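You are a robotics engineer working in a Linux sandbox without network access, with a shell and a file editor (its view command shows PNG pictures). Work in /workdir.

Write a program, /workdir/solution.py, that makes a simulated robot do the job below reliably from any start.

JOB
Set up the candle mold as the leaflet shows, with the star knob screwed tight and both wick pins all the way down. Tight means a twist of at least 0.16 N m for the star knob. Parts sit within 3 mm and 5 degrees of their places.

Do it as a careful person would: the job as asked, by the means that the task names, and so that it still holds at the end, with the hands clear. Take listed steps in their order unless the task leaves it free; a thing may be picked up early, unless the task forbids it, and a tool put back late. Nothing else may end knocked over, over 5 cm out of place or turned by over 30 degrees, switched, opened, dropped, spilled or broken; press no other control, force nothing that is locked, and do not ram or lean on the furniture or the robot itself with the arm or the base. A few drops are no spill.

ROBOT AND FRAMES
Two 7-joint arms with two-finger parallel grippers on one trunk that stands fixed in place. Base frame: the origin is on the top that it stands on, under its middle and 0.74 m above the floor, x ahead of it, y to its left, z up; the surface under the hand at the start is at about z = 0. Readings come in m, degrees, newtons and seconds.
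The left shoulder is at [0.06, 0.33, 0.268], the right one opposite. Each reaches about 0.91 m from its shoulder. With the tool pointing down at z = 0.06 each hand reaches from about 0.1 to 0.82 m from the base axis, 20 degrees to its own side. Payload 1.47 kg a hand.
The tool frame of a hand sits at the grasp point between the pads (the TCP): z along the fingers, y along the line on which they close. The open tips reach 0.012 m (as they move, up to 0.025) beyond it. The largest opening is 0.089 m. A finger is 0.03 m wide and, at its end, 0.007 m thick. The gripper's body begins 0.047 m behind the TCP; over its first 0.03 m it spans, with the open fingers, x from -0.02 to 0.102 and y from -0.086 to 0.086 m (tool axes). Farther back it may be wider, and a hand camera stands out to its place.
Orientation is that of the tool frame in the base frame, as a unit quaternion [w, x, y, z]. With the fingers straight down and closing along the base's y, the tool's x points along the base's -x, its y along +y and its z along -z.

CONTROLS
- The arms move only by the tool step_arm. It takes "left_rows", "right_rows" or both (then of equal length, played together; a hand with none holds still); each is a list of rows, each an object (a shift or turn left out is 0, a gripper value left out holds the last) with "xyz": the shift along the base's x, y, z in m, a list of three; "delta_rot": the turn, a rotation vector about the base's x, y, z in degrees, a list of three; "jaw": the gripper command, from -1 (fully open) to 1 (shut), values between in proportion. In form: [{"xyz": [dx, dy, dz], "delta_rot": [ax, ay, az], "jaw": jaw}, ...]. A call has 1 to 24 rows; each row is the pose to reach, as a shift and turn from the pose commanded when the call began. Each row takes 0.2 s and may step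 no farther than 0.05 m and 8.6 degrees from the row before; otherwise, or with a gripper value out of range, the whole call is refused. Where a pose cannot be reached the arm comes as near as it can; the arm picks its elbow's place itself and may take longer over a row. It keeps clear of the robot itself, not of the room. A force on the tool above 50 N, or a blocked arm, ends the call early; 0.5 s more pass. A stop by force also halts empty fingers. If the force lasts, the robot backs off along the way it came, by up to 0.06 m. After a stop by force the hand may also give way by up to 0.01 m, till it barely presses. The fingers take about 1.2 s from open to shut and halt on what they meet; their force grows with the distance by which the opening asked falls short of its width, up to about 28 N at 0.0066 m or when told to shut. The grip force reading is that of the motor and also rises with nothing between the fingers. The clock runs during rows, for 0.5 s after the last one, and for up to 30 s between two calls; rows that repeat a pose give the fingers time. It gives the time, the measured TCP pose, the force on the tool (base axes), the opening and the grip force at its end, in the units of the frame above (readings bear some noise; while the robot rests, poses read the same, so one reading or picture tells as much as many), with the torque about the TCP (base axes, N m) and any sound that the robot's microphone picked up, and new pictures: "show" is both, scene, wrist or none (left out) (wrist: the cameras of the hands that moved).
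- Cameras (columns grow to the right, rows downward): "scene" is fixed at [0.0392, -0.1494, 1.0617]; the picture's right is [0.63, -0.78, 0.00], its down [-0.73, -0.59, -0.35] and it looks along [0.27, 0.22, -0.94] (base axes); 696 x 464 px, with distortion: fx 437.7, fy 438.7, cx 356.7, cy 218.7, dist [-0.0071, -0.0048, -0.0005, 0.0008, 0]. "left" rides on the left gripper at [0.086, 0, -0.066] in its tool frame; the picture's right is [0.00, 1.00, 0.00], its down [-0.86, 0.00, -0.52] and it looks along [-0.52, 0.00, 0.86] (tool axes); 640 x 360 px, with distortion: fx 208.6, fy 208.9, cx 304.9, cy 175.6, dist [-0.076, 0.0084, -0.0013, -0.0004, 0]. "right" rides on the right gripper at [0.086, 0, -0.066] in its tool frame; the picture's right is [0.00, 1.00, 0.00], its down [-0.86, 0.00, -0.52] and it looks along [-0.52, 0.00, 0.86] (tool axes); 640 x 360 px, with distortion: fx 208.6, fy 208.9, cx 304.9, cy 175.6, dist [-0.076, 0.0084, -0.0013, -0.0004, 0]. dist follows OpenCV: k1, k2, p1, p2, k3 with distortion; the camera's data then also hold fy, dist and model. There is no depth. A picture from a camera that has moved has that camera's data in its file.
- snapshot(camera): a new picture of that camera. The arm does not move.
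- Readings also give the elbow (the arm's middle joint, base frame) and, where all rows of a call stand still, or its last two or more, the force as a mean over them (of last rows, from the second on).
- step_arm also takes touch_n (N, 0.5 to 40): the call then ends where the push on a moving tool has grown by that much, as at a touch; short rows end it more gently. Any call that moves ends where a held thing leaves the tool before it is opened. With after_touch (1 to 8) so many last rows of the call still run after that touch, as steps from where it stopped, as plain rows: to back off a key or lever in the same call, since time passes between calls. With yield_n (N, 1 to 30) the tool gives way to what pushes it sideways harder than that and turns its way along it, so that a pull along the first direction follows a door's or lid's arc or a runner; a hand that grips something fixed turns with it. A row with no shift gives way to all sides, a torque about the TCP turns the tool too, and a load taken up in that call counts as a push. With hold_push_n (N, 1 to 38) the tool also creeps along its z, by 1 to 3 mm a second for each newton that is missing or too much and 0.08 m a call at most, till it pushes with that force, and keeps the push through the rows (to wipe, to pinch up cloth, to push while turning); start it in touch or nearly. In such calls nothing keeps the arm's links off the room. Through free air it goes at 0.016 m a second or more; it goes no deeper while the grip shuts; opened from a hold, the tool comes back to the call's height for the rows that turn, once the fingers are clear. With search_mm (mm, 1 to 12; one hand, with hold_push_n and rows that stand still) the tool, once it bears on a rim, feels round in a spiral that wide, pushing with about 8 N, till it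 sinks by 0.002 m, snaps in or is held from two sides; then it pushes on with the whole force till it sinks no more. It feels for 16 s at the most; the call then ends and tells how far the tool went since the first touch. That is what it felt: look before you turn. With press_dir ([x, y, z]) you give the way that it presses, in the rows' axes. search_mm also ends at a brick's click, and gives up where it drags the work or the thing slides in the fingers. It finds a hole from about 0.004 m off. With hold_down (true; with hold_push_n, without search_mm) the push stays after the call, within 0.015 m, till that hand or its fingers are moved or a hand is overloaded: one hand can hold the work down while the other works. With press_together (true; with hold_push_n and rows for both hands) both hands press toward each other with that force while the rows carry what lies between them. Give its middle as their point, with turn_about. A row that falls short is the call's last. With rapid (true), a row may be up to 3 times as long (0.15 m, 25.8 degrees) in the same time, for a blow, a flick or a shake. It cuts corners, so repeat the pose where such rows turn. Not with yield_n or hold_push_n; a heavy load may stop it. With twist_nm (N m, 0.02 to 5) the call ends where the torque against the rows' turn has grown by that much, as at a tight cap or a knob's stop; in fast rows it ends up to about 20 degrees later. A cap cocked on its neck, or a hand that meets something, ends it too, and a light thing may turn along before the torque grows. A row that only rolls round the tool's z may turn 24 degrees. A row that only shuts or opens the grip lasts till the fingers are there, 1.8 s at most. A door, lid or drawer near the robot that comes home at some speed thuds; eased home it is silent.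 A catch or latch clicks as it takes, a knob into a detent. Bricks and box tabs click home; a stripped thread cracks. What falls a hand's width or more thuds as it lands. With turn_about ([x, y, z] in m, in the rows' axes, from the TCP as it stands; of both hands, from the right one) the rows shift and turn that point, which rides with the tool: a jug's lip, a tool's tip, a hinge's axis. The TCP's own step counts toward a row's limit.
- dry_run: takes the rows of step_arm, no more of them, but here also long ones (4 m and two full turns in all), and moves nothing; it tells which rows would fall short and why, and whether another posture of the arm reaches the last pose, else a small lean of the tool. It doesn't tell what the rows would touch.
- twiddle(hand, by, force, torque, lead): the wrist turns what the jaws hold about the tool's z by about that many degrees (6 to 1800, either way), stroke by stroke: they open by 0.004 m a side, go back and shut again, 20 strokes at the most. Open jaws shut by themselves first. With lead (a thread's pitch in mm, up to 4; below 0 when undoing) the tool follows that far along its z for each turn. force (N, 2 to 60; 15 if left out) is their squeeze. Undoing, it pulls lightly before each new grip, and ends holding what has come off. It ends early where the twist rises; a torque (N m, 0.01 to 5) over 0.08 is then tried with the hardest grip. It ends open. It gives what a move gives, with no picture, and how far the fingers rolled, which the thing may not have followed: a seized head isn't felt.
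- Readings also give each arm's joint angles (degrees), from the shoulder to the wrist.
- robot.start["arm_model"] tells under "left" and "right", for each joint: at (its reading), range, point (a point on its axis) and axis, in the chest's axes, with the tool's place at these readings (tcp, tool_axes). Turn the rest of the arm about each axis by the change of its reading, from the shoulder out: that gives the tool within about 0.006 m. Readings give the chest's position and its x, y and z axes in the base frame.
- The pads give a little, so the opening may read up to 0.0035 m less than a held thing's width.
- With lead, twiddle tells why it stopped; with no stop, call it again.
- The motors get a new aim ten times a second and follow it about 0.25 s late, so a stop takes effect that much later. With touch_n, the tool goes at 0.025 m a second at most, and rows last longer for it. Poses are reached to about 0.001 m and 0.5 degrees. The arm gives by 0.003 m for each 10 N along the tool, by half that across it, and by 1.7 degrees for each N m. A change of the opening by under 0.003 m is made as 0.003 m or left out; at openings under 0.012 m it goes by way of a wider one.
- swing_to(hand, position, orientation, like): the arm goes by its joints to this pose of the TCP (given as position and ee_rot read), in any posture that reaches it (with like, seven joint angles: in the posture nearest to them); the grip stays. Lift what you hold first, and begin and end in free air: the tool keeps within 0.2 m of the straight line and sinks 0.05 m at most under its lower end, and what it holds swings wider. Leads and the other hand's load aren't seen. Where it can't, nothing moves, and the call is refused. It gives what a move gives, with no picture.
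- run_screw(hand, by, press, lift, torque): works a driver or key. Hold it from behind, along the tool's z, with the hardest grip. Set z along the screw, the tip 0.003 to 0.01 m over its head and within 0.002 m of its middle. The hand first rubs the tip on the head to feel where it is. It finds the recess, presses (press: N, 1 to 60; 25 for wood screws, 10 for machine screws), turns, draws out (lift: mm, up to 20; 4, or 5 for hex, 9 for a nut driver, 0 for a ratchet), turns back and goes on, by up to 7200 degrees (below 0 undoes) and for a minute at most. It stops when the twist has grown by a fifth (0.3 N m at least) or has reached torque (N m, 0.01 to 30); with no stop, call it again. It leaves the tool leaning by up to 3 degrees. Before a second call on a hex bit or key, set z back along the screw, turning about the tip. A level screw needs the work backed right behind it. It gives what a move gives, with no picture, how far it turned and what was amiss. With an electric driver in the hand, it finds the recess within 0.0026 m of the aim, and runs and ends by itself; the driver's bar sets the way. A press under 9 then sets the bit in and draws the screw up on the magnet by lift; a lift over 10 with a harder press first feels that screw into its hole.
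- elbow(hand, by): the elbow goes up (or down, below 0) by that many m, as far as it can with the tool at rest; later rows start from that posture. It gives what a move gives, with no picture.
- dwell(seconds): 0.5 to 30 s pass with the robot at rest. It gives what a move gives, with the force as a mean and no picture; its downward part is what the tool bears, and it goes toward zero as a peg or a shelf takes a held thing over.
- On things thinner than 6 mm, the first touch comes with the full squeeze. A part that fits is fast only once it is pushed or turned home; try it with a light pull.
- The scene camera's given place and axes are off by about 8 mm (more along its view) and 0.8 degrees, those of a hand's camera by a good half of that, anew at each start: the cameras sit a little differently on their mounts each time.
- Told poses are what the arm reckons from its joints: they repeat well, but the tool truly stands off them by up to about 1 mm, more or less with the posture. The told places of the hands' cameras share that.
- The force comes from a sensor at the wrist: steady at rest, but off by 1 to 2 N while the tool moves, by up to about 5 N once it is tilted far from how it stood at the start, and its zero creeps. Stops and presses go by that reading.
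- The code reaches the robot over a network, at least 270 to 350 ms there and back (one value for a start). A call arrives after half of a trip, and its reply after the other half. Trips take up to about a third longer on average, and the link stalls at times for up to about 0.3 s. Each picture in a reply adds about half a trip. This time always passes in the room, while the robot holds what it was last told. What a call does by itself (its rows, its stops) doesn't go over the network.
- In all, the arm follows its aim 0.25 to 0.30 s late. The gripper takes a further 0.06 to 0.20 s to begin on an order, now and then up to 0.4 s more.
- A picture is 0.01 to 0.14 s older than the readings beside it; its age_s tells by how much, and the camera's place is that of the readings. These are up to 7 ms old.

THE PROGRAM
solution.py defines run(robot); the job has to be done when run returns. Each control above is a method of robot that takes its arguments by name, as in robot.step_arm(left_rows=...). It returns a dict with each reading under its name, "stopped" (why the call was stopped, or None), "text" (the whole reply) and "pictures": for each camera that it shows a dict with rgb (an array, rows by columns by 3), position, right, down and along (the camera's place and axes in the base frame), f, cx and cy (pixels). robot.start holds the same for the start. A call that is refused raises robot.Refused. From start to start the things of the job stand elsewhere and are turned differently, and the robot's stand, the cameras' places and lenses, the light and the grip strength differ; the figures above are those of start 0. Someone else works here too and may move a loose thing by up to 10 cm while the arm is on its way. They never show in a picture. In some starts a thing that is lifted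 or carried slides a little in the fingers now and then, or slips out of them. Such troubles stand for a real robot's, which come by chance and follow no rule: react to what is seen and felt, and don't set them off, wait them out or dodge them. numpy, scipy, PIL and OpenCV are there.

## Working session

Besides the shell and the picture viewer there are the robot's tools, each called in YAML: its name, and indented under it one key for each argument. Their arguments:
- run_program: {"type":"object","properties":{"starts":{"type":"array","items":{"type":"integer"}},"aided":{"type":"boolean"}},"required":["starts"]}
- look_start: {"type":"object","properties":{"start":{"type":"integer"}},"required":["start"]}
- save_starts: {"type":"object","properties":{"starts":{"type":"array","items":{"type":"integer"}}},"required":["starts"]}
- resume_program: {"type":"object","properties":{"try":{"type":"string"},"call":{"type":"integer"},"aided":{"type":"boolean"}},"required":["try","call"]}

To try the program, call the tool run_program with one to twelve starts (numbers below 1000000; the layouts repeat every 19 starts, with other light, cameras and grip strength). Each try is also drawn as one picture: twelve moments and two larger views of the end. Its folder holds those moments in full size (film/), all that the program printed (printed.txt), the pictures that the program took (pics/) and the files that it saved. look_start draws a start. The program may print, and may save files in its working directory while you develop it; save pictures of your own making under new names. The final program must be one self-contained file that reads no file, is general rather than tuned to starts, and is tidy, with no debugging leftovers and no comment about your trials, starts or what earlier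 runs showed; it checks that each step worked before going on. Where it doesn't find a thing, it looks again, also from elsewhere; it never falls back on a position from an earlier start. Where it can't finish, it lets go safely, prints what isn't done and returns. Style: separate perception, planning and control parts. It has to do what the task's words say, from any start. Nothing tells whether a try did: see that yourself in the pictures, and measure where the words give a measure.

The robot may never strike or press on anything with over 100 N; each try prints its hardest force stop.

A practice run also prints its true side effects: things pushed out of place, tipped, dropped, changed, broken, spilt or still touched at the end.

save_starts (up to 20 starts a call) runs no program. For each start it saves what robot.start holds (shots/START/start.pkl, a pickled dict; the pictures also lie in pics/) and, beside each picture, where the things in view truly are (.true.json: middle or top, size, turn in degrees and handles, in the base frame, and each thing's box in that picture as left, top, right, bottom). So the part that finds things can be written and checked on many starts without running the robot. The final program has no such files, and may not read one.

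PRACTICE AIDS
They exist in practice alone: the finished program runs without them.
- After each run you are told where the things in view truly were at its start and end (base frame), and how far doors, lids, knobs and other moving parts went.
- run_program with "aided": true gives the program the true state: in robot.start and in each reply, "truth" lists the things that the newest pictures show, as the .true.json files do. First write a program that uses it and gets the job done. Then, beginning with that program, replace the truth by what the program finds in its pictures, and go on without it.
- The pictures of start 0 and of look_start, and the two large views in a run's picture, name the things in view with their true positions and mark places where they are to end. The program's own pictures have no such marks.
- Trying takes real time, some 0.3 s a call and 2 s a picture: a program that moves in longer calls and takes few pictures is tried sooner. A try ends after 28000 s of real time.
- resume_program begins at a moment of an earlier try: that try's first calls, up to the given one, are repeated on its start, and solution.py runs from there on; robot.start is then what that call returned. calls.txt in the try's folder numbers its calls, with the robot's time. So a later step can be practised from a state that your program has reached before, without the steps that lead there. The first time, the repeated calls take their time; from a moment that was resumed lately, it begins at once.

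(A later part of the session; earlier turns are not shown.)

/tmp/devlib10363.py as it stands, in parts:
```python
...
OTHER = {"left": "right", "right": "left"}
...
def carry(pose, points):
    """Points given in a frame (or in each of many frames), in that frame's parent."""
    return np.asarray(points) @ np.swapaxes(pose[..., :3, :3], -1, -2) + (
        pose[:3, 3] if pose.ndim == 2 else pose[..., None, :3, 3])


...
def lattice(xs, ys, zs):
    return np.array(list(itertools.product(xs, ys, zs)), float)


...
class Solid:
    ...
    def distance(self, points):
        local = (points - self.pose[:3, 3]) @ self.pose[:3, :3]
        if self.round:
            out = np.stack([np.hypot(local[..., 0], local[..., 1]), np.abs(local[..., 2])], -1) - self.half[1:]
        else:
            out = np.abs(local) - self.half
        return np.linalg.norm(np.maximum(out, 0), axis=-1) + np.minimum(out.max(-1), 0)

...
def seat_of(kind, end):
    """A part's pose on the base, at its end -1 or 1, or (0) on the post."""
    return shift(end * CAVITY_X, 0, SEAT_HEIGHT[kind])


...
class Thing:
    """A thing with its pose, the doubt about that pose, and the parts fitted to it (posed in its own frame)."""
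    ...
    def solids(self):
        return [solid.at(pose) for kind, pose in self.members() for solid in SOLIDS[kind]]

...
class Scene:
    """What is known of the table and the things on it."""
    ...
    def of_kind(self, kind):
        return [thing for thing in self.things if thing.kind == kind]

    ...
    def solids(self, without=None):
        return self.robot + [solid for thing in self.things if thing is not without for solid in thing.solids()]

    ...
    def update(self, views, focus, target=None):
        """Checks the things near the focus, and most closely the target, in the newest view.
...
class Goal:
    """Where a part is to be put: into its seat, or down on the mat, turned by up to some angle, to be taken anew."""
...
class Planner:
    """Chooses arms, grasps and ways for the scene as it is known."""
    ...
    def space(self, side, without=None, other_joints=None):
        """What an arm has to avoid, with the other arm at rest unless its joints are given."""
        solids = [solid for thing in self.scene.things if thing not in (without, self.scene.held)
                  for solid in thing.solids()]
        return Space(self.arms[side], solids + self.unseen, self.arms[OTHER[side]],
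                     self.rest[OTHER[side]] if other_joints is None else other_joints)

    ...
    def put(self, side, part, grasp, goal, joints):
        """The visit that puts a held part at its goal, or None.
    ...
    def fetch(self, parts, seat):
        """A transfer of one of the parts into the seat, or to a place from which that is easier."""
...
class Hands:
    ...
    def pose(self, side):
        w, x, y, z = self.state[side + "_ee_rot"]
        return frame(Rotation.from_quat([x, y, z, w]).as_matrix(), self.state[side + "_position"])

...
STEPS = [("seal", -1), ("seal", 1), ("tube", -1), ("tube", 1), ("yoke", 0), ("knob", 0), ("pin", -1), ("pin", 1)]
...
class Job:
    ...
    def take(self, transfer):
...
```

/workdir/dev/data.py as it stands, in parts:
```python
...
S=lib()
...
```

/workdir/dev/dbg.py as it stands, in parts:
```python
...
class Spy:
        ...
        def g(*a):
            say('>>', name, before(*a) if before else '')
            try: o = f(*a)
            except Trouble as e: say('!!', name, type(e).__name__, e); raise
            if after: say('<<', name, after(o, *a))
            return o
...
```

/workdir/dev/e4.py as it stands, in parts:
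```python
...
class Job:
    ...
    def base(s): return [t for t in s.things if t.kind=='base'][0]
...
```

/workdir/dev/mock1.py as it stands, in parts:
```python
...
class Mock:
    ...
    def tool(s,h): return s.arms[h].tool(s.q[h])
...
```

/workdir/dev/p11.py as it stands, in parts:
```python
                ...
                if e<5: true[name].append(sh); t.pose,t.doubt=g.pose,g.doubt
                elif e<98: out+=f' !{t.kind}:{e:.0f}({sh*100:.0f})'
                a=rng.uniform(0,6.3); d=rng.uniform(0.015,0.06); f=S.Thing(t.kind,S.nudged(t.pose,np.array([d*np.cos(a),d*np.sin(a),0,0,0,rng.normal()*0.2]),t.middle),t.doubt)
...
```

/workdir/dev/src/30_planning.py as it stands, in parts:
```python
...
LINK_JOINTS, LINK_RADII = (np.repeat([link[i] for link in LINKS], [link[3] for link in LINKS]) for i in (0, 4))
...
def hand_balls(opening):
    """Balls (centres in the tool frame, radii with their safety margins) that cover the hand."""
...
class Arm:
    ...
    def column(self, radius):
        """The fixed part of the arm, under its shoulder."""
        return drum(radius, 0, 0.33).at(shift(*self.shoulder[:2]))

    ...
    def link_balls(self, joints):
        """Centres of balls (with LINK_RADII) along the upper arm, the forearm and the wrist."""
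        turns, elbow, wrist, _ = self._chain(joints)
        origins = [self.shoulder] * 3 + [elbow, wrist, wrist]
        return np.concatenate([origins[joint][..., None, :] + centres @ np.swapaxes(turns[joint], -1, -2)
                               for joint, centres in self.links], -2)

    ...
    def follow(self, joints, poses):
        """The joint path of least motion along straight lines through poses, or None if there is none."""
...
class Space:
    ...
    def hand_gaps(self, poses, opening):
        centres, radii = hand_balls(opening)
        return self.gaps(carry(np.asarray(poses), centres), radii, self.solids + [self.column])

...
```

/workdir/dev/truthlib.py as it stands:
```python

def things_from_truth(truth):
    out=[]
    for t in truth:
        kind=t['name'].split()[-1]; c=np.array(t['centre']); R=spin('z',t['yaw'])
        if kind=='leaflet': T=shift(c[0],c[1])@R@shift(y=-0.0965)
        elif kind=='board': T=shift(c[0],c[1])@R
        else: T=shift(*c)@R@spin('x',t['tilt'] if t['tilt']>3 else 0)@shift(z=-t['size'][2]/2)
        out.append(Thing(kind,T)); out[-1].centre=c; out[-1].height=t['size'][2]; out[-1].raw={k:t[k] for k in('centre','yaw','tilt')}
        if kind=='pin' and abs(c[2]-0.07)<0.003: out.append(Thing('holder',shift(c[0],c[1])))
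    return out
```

```bash
cd /workdir/dev; export OMP_NUM_THREADS=1; cat > b7.py <<'E'
from mock1 import *
names=['shB']*3+['up']*4+['elB']*3+['el']*2+['fore']*5+['wrB']*3+['neck']*4
for st in map(int,sys.argv[1:]):
    m=Mock(st); sc=S.Scene([a.column(0.065) for a in m.arms.values()]); sc.things=m.things; x0,x1,y0,y1=m.table
    sc.bare_spots=S.lattice(np.arange(0.14,x1-0.04,0.02),np.arange(y0+0.04,y1-0.04,0.02),(0,))
    P=S.Planner(m.arms,sc,m.q.get); m.q.update(P.rest); full=S.LINK_RADII.copy(); br=np.array([n.endswith('B') for n in names])
    for step in S.STEPS[:2]:
        S.LINK_RADII[br]=-0.2; seat=S.Goal(m.base.pose@S.seat_of(*step),True); tr=P.fetch(sc.of_kind('seal'),seat); h=tr.take.side; put=P.put(h,tr.part,tr.grasp,seat,tr.take.joints); S.LINK_RADII[:]=full
        print(st,step,h,tr.grasp.pitch,round(tr.cost,1)); a=m.arms[h]; sp=P.space(h,tr.part)
        for nm,v in (('take',tr.take),('put',put)):
            Q=a.follow(v.joints,v.way_in[1:]); B=a.link_balls(Q); H,r=S.hand_balls(0.0889); H=S.carry(a.tool(Q),H)
            G={f'{t.kind}':np.min([x.distance(B) for x in t.solids()],0)-full for t in sc.things}
            G.update(mast=np.min([x.distance(B) for x in S.MAST],0)-full,ocol=m.arms[S.OTHER[h]].column(0.09).distance(B)-full,other=(np.linalg.norm(B[:,:,None]-sp.other,axis=-1)-sp.other_radii).min(2)-full,
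              own=np.where(S.LINK_JOINTS<3,(np.linalg.norm(B[:,:,None]-H[:,None],axis=-1)-r).min(2)-full,1),col=np.where(S.LINK_JOINTS>3,a.column(0.09).distance(B)-full+0.03,1))
            print('  ',nm,Q[-1].round(),[(k,names[g.min(0).argmin()],round(float(g.min()),3)) for k,g in G.items() if g.min()<0.01],'hand',sp.hand_gaps(a.tool(Q),0.06).min(0)[1].round(3))
        sc.things.remove(tr.part); m.base.fitted.append(S.Thing('seal',S.seat_of(*step)))
E
python3 b7.py 7 8 14
```

```text
7 ('seal', -1) left 0 3.5
   take [ 64.  26.  13. 119. -10.  37. -82.] [('other', 'neck', -0.019)] hand -0.014
   put [ 39. -21.   9. 175.   7.  26. -23.] [] hand 0.03
7 ('seal', 1) right -10 3.9
   take [67. 49. 10. 77.  1. 60. 56.] [('other', 'fore', -0.02)] hand -0.03
   put [ 52.  18.   7. 128.  12.  37.  64.] [] hand 0.03
8 ('seal', -1) right 0 3.6
   take [ 75.  44.   2.  86.  -2.  50. 132.] [('ocol', 'neck', 0.004), ('other', 'neck', -0.049)] hand -0.046
   put [ 66.  26.   5. 116.  -3.  38. 146.] [] hand 0.03
8 ('seal', 1) left -20 3.5
   take [ 66.  20.  14. 127. -16.  36.  84.] [('other', 'neck', -0.029)] hand -0.01
   put [ 39.   8.  12. 140.  -1.  52.   3.] [] hand 0.03
14 ('seal', -1) right 0 3.6
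   take [ 75.  44.   2.  86.  -2.  50. 132.] [('ocol', 'neck', 0.004), ('other', 'neck', -0.049)] hand -0.046
   put [ 65.  26.   5. 117.  -4.  38. 146.] [] hand 0.03
14 ('seal', 1) left -10 3.7
   take [ 66.  16.  14. 134. -23.  32.  93.] [('other', 'neck', -0.011)] hand 0.011
   put [ 38.   2.  12. 150.   6.  38.  20.] [] hand 0.03
```

```bash
cd /workdir/dev; ls; wc -l src/*.py; cat build.sh; awk 'length>120' src/*.py | head
```

```text
b1.py
b2.py
b3.py
b4.py
b5.py
b6.py
b7.py
build.sh
c1.py
data.py
dbg.py
e1.py
e2.py
e3.py
e4.py
e5.py
e6.py
ed.py
h1.py
h2.py
kin0.py
m2.py
m3.py
mock0.py
mock1.py
p1.py
p10.py
p11.py
p12.py
p13.py
p14.py
p2.py
p3.py
p4.py
p5.py
p6.py
p7.py
p8.py
p9.py
plan1.py
q1.py
q2.py
q3.py
q4.py
q5.py
q6.py
q7.py
q8.py
r1.py
r2.py
r3.py
r4.py
r5.py
replay.py
s1.py
s10.py
s11.py
s12.py
s13.py
s14.py
s2.py
s3.py
s4.py
s5.py
s6.py
s7.py
s8.py
s9.py
sheet.py
src
src_bak_011
src_bak_012
src_bak_016
src_bak_017
src_bak_021
t1.py
t2.py
t3.py
t4.py
t5.py
truthlib.py
vlib.py
x_resume.py
xlib.py
   173 src/00_head.py
   171 src/10_parts.py
    18 src/15_hand.py
   270 src/20_perception.py
   395 src/25_scene.py
   288 src/30_planning.py
   159 src/35_grasps.py
   177 src/38_planner.py
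   162 src/40_control.py
   341 src/50_job.py
  2154 total
#!/bin/bash
# build.sh: development build; build.sh final: the program alone
cd /workdir
if [ "$1" = final ]; then cat dev/src/[0-5]*.py > solution.py; else cat dev/src/[0-5]*.py dev/truthlib.py dev/dbg.py "$@" > solution.py; fi
python3 -m py_compile solution.py && wc -l solution.py
```

```bash
cd /workdir/dev; cat src/00_head.py src/10_parts.py src/15_hand.py
```

```text
"""Sets up the two-cavity candle mold: seals, tubes, yoke, star knob, wick pins.

The file has five parts: geometry and the parts' shapes, perception, planning, control, and the job.
Poses are 4 x 4 matrices in the base frame; lengths are in m and angles in degrees.
"""
import heapq
import itertools
from collections import Counter
from dataclasses import dataclass, field, replace
from functools import cache, partial

import cv2
import numpy as np
from scipy.linalg import block_diag
from scipy.ndimage import median_filter, minimum_filter
from scipy.spatial.distance import cdist
from scipy.spatial.transform import Rotation

SIDES = ("left", "right")
OTHER = {"left": "right", "right": "left"}
OUTWARD = {"left": 1, "right": -1}
UP = np.array([0.0, 0.0, 1.0])


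class Trouble(Exception):
    """A step did not work as planned; the job looks again and tries anew."""


class Barred(Trouble):
    """The arm has no way to a posture, or the robot refused it."""


class Stuck(Trouble):
    """No plan was found for the scene as it is known."""


class Moved(Trouble):
    """A thing is not where the plan had it."""


# ======================================================================================================
# Geometry
# ======================================================================================================

def frame(rotation=None, origin=(0.0, 0.0, 0.0)):
    pose = np.eye(4)
    if rotation is not None:
        pose[:3, :3] = rotation
    pose[:3, 3] = origin
    return pose


def shift(x=0.0, y=0.0, z=0.0):
    return frame(None, (x, y, z))


def spin(axis, degrees):
    """Turn about axis "x", "y" or "z"; an array of angles gives an array of poses."""
    angle = np.radians(np.asarray(degrees, float))
    i, j = {"x": (1, 2), "y": (2, 0), "z": (0, 1)}[axis]
    pose = np.zeros(angle.shape + (4, 4)) + np.eye(4)
    pose[..., i, i] = pose[..., j, j] = np.cos(angle)
    pose[..., j, i] = np.sin(angle)
    pose[..., i, j] = -pose[..., j, i]
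    return pose


def invert(pose):
    return frame(pose[:3, :3].T, -pose[:3, :3].T @ pose[:3, 3])


def carry(pose, points):
    """Points given in a frame (or in each of many frames), in that frame's parent."""
    return np.asarray(points) @ np.swapaxes(pose[..., :3, :3], -1, -2) + (
        pose[:3, 3] if pose.ndim == 2 else pose[..., None, :3, 3])


def unit(vectors):
    return vectors / (np.linalg.norm(vectors, axis=-1, keepdims=True) + 1e-12)


def moved(pose, by):
    return frame(pose[:3, :3], pose[:3, 3] + by)


def nudged(pose, by, pivot):
    """The pose shifted by by[:3] and turned about the pivot by the rotation vector by[3:] (radians)."""
    return frame(Rotation.from_rotvec(by[3:]).as_matrix(), pivot + by[:3]) @ moved(pose, -pivot)


def difference(start, end):
    """The shift and the rotation vector, both in the parent's axes, that lead from start to end."""
    turn = Rotation.from_matrix(end[:3, :3] @ start[:3, :3].T).as_rotvec(degrees=True)
    return end[:3, 3] - start[:3, 3], turn


def between(start, end, step, turn_step):
    """Poses on the straight way from start to end, without start."""
    way, turn = difference(start, end)
    count = int(np.ceil(max(np.linalg.norm(way) / step, np.linalg.norm(turn) / turn_step, 1e-6)))
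    return [frame(Rotation.from_rotvec(turn * t, degrees=True).as_matrix() @ start[:3, :3], start[:3, 3] + way * t)
            for t in np.arange(1, count + 1) / count]


def angle_between(a, b):
    return float(np.degrees(np.arctan2(np.linalg.norm(np.cross(a, b)), np.dot(a, b))))


def bearing(vector):
    return float(np.degrees(np.arctan2(vector[1], vector[0])))


def heading(pose):
    return bearing(pose[:3, 0])


def ramp(values, low, high):
    return np.clip((values - low) / (high - low), 0, 1)


def ring(radius, count, z=0.0):
    angle = np.arange(count) * 2 * np.pi / count
    return np.stack([radius * np.cos(angle), radius * np.sin(angle), np.full(count, z)], 1)


def lattice(xs, ys, zs):
    return np.array(list(itertools.product(xs, ys, zs)), float)


@dataclass
class Solid:
    """A box, or a drum about its own z, for collision checks."""
    pose: np.ndarray
    half: np.ndarray
    round: bool = False

    def at(self, pose):
        return Solid(pose @ self.pose, self.half, self.round)

    def distance(self, points):
        local = (points - self.pose[:3, 3]) @ self.pose[:3, :3]
        if self.round:
            out = np.stack([np.hypot(local[..., 0], local[..., 1]), np.abs(local[..., 2])], -1) - self.half[1:]
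        else:
            out = np.abs(local) - self.half
        return np.linalg.norm(np.maximum(out, 0), axis=-1) + np.minimum(out.max(-1), 0)

    def blocks(self, eye, points):
        """Which points are hidden from the eye by this solid."""
        start = self.pose[:3, :3].T @ (eye - self.pose[:3, 3])[:, None]
        ray = self.pose[:3, :3].T @ (points - eye).T + 1e-12
        through, half = -start / ray, np.abs(self.half[:, None] / ray)
        enter, leave = (through - half).max(0), (through + half).min(0)
        if self.round:
            square = ray[0] ** 2 + ray[1] ** 2
            through = -(start[0] * ray[0] + start[1] * ray[1]) / square
            half = np.sqrt(np.maximum(through ** 2 - (start[0] ** 2 + start[1] ** 2 - self.half[0] ** 2) / square, 0))
            enter, leave = np.maximum(enter, through - half), np.minimum(leave, through + half)
        return np.maximum(enter, 0) < np.minimum(leave, 1 - 0.001 / np.linalg.norm(ray, axis=0))

    def surface(self):
        """Points spread over the solid's outline."""
        xs, ys, zs = (np.linspace(-h, h, int(2 * h / 0.015) + 2) for h in self.half)
        local = np.vstack([ring(self.half[0], 8, z) for z in zs]) if self.round else lattice(xs, ys, zs)
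        return carry(self.pose, local)


def box(length, width, bottom, top, x=0.0, y=0.0):
    return Solid(shift(x, y, (bottom + top) / 2), np.array([length, width, top - bottom]) / 2)


def drum(radius, bottom, top):
    return Solid(shift(z=(bottom + top) / 2), np.array([radius, radius, (top - bottom) / 2]), True)


# ======================================================================================================
# The kit. Each part has its origin under its middle and its z upward as it sits in the finished mold.
# ======================================================================================================

PLATE = (0.170, 0.076, 0.012)
CAVITY_X, RECESS_RADIUS, RECESS_FLOOR = 0.045, 0.026, 0.010
POST_RADIUS, POST_TOP = 0.004, 0.124
FLANGE_RADIUS, FLANGE_TOP, PLUG_RADIUS, SEAL_TOP = 0.025, 0.010, 0.0215, 0.018
TUBE_RADIUS, BORE_RADIUS, TUBE_LENGTH = 0.0244, 0.0219, 0.0848
YOKE, BOSS_HEIGHT = (0.146, 0.020, 0.018), 0.006
HUB_RADIUS, HUB_TOP, STAR_RADIUS, STAR_FLATS, KNOB_TOP = 0.008, 0.011, 0.018, 0.032, 0.023
SHAFT_RADIUS, HEAD_RADIUS, HEAD_BOTTOM, PIN_TOP = 0.002, 0.007, 0.096, 0.118
THREAD_PITCH_MM, TIGHT_TWIST = 1.25, 0.22
BOARD = (0.170, 0.190, 0.009)
HOLDER_RADIUS, HOLDER_TOP, PIN_IN_HOLDER = 0.016, 0.049, 0.011
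LEAFLET_WIDTH, LEAFLET_LENGTH, LEAFLET_LEAN, LEAFLET_DEPTH = 0.420, 0.297, 27.0, 0.193

TUBE_SEAT = RECESS_FLOOR + FLANGE_TOP
YOKE_TOP = TUBE_SEAT + TUBE_LENGTH + YOKE[2] - BOSS_HEIGHT
SEAT_HEIGHT = {"seal": RECESS_FLOOR, "tube": TUBE_SEAT, "yoke": YOKE_TOP - YOKE[2], "knob": YOKE_TOP,
               "pin": YOKE_TOP - HEAD_BOTTOM}
ENTRY_DEPTH = {"seal": PLATE[2] - RECESS_FLOOR, "tube": SEAL_TOP - FLANGE_TOP, "knob": POST_TOP - YOKE_TOP,
               "yoke": POST_TOP - YOKE_TOP + YOKE[2] - BOSS_HEIGHT, "pin": HEAD_BOTTOM}

SOLIDS = {
    "base": [box(PLATE[0], PLATE[1], 0, PLATE[2]), drum(POST_RADIUS, 0, POST_TOP)],
    "seal": [drum(FLANGE_RADIUS, 0, FLANGE_TOP), drum(PLUG_RADIUS, FLANGE_TOP, SEAL_TOP)],
    "tube": [drum(TUBE_RADIUS, 0, TUBE_LENGTH)],
    "yoke": [box(YOKE[0], YOKE[1], 0, YOKE[2])],
    "knob": [drum(HUB_RADIUS, 0, HUB_TOP), drum(STAR_RADIUS, HUB_TOP, KNOB_TOP)],
    "pin": [drum(SHAFT_RADIUS, 0, HEAD_BOTTOM), drum(HEAD_RADIUS, HEAD_BOTTOM, PIN_TOP)],
    "board": [box(BOARD[0], BOARD[1], 0, BOARD[2])],
    "holder": [drum(HOLDER_RADIUS, 0, HOLDER_TOP)],
    "leaflet": [box(LEAFLET_WIDTH, 0.02, 0, LEAFLET_LENGTH + 0.006, y=0.008).at(spin("x", -LEAFLET_LEAN)),
                box(LEAFLET_WIDTH, LEAFLET_DEPTH, 0, 0.01, y=0.097), box(LEAFLET_WIDTH, 0.10, 0, 0.16, y=0.135),
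                box(0.26, 0.025, 0, 0.26).at(shift(y=0.172) @ spin("x", 8))],
}


def lathe(*profile, x=0.0, y=0.0):
    """Points on a round body with these (radius, height) corners."""
    return np.vstack([ring(radius, 36, z) for radius, z in profile]) + (x, y, 0)


def slab(length, width, corner, *heights, x=0.0):
    """Points round a rectangle with rounded corners, at each height."""
    arcs = carry(spin("z", 7.5), ring(corner, 24))
    outline = arcs + np.sign(arcs) * (length / 2 - corner, width / 2 - corner, 0)
    return np.vstack([outline + (x, 0, z) for z in heights])


def boss(x):
    """Points on one of the yoke's bosses: a chamfered disc with flat sides."""
    points = lathe((0.0198, 0), (0.0215, 0.002), (0.0215, BOSS_HEIGHT), x=x)
    half_width = np.where(points[:, 2] > 0, 0.0095, 0.008)
    points[:, 1] = np.clip(points[:, 1], -half_width, half_width)
    return points


def lobe(turn):
    """Points round one lobe of the star knob."""
    angle = np.arange(-18, 19, 4.0)
    radius = 0.0151 + 0.0026 * np.cos(np.radians(6 * angle))
    outline = np.vstack([radius[:, None] * spin("z", turn + angle)[:, :3, 0], np.zeros(3)])
    return np.vstack([outline + 0.0116 * UP, outline + 0.0224 * UP])


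# Convex lumps, with their paints, whose joint outline is what a camera sees of a part.
LUMPS = {
    "base": [("metal", lathe((POST_RADIUS, PLATE[2]), (POST_RADIUS, POST_TOP - 0.002), (0.0028, POST_TOP)))],
    "seal": [("red", lathe((0.024, 0), (FLANGE_RADIUS, 0.001), (FLANGE_RADIUS, FLANGE_TOP))),
             ("red", lathe((PLUG_RADIUS, FLANGE_TOP), (PLUG_RADIUS, 0.014), (0.0198, SEAL_TOP)))],
    "tube": [("metal", lathe((TUBE_RADIUS, 0), (TUBE_RADIUS, TUBE_LENGTH)))],
    "yoke": [("yellow", slab(YOKE[0], YOKE[1], 0.005, BOSS_HEIGHT, YOKE[2]))]
    + [("yellow", boss(x)) for x in (-CAVITY_X, CAVITY_X)],
    "knob": [("slate", lathe((HUB_RADIUS, 0), (HUB_RADIUS, HUB_TOP))),
             ("slate", lathe((0.0136, 0.0116), (0.0136, 0.0224)))] + [("slate", lobe(60 * k)) for k in range(6)],
    "pin": [("metal", lathe((0.001, 0), (SHAFT_RADIUS, 0.002), (SHAFT_RADIUS, HEAD_BOTTOM))),
            ("blue", lathe((0.006, HEAD_BOTTOM), (HEAD_RADIUS, 0.097), (HEAD_RADIUS, 0.116), (0.0053, PIN_TOP)))],
    "board": [("not mat", slab(BOARD[0], BOARD[1], 0.010, 0, BOARD[2]))],
    "holder": [("not mat", lathe((HOLDER_RADIUS, 0), (HOLDER_RADIUS, HOLDER_TOP)))],
    "leaflet": [("pale or not mat", carry(pose, slab(LEAFLET_WIDTH, length, 0.001, 0))) for pose, length in (
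        (spin("x", 90 - LEAFLET_LEAN) @ shift(y=LEAFLET_LENGTH / 2), LEAFLET_LENGTH),
        (shift(y=LEAFLET_DEPTH / 2 + 0.01), LEAFLET_DEPTH - 0.02))],
}

# Rims of flat faces that are brighter than what lies beyond: (points, face up 1 or down -1, outer 1 or hole -1).
RIMS = {
    "base": [(slab(PLATE[0], PLATE[1], 0.010, PLATE[2]), 1, 1)]
    + [(lathe((RECESS_RADIUS, PLATE[2]), x=x), 1, -1) for x in (-CAVITY_X, CAVITY_X)],
    "seal": [(lathe((0.005, SEAL_TOP)), 1, -1)],
    "tube": [(lathe((radius, z)), face, side) for radius, side in ((TUBE_RADIUS, 1), (BORE_RADIUS, -1))
             for z, face in ((0, -1), (TUBE_LENGTH, 1))],
    "yoke": [(lathe((radius, z), x=x), face, -1)
             for x, radius, bottom in ((-CAVITY_X, 0.0023, 0), (0, 0.0043, BOSS_HEIGHT), (CAVITY_X, 0.0023, 0))
             for z, face in ((bottom, -1), (YOKE[2], 1))],
}

# Lines along faces that no step or hole crosses: (points, the face's normal).
PLAIN = {"yoke": [(lattice(np.arange(-0.069, 0.0695, 0.001), (y,), (z,)), normal) for side in (-1, 1)
                  for y, z, normal in ((0.0065 * side, YOKE[2], UP), (YOKE[1] / 2 * side, 0.012, (0, side, 0)))]}


def seat_of(kind, end):
    """A part's pose on the base, at its end -1 or 1, or (0) on the post."""
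    return shift(end * CAVITY_X, 0, SEAT_HEIGHT[kind])


def spread(shifts, turns):
    """The covariance of a pose from its deviations along (m) and about (degrees) three axes."""
    return np.diag(np.r_[np.broadcast_to(shifts, 3), np.radians(np.broadcast_to(turns, 3))] ** 2)


def spread_about(joint, shifts, turns, middle):
    """The same for deviations along and about a joint's axes, for a body whose middle lies elsewhere."""
    axes = joint[:3, :3]
    lever = np.block([[axes, np.cross(axes.T, middle - joint[:3, 3]).T], [np.zeros((3, 3)), axes]])
    return lever @ spread(shifts, turns) @ lever.T


def twins_of(kind, step=12, any_turn=False):
    """Motions that leave a part looking the same; round parts, or on request all, turn in these steps."""
    periods = {} if any_turn else {"base": 180, "board": 90, "leaflet": 360, "yoke": 180, "knob": 60}
    turns = spin("z", np.arange(0, 360, periods.get(kind, step)))
    if kind == "tube":
        return np.concatenate([turns, shift(z=TUBE_LENGTH) @ spin("x", 180) @ turns])
    return turns


def nearest_twin(kind, pose, like, any_turn=False):
    """Of the poses in which a part looks the same, the one that is turned most like another."""
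    twins = pose @ twins_of(kind, 0.5, any_turn)
    return twins[(twins[:, :3, :3] * like[:3, :3]).sum((1, 2)).argmax()]


@dataclass(eq=False)
class Thing:
    """A thing with its pose, the doubt about that pose, and the parts fitted to it (posed in its own frame)."""
    kind: str
    pose: np.ndarray
    doubt: np.ndarray = field(default_factory=lambda: spread(0.01, 10))
    fitted: list = field(default_factory=list)

    def members(self):
        return [(self.kind, self.pose)] + [(part.kind, self.pose @ part.pose) for part in self.fitted]

    def solids(self):
        return [solid.at(pose) for kind, pose in self.members() for solid in SOLIDS[kind]]

    def points(self):
        return carry(self.pose, np.vstack([points for _, points in LUMPS[self.kind]]))

    def gap_to(self, pose):
        """How far the thing's points lie from where they would be in that pose, at the most."""
        own = np.vstack([points for _, points in LUMPS[self.kind]])
        return np.linalg.norm(carry(nearest_twin(self.kind, pose, self.pose), own) - self.points(), axis=1).max()

    @property
    def middle(self):
        points = self.points()
        return (points.min(0) + points.max(0)) / 2

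    @property
    def size(self):
        return np.ptp(self.points(), axis=0).max()

    @property
    def tilt(self):
        return angle_between(self.pose[:3, 2], UP)


FULL_OPENING = 0.0889
MAST = [drum(0.055, 0, 0.09), box(0.19, 0.06, 0, 0.125, x=-0.03),
        drum(0.04, 0, 0.95).at(shift(0.016, 0, 0) @ spin("y", -13.7))]


def tip_reach(opening):
    """How far the fingertips stand beyond the TCP."""
    return float(np.sqrt(0.055 ** 2 - (opening / 2 - 0.009) ** 2) - 0.030)


def hand_solids(opening):
    """The parts of a hand that stand in its camera's view, in the tool frame."""
    pad, tip = opening / 2, tip_reach(opening)
    fingers = [box(0.032, width, tip - back, tip - front, y=side * (pad + width / 2)) for side in (-1, 1)
               for width, front, back in ((0.008, -0.001, 0.02), (0.015, 0.008, 0.05), (0.04, 0.03, 0.1))]
    return fingers + [box(0.054, 0.12, -0.12, -0.044)]
```

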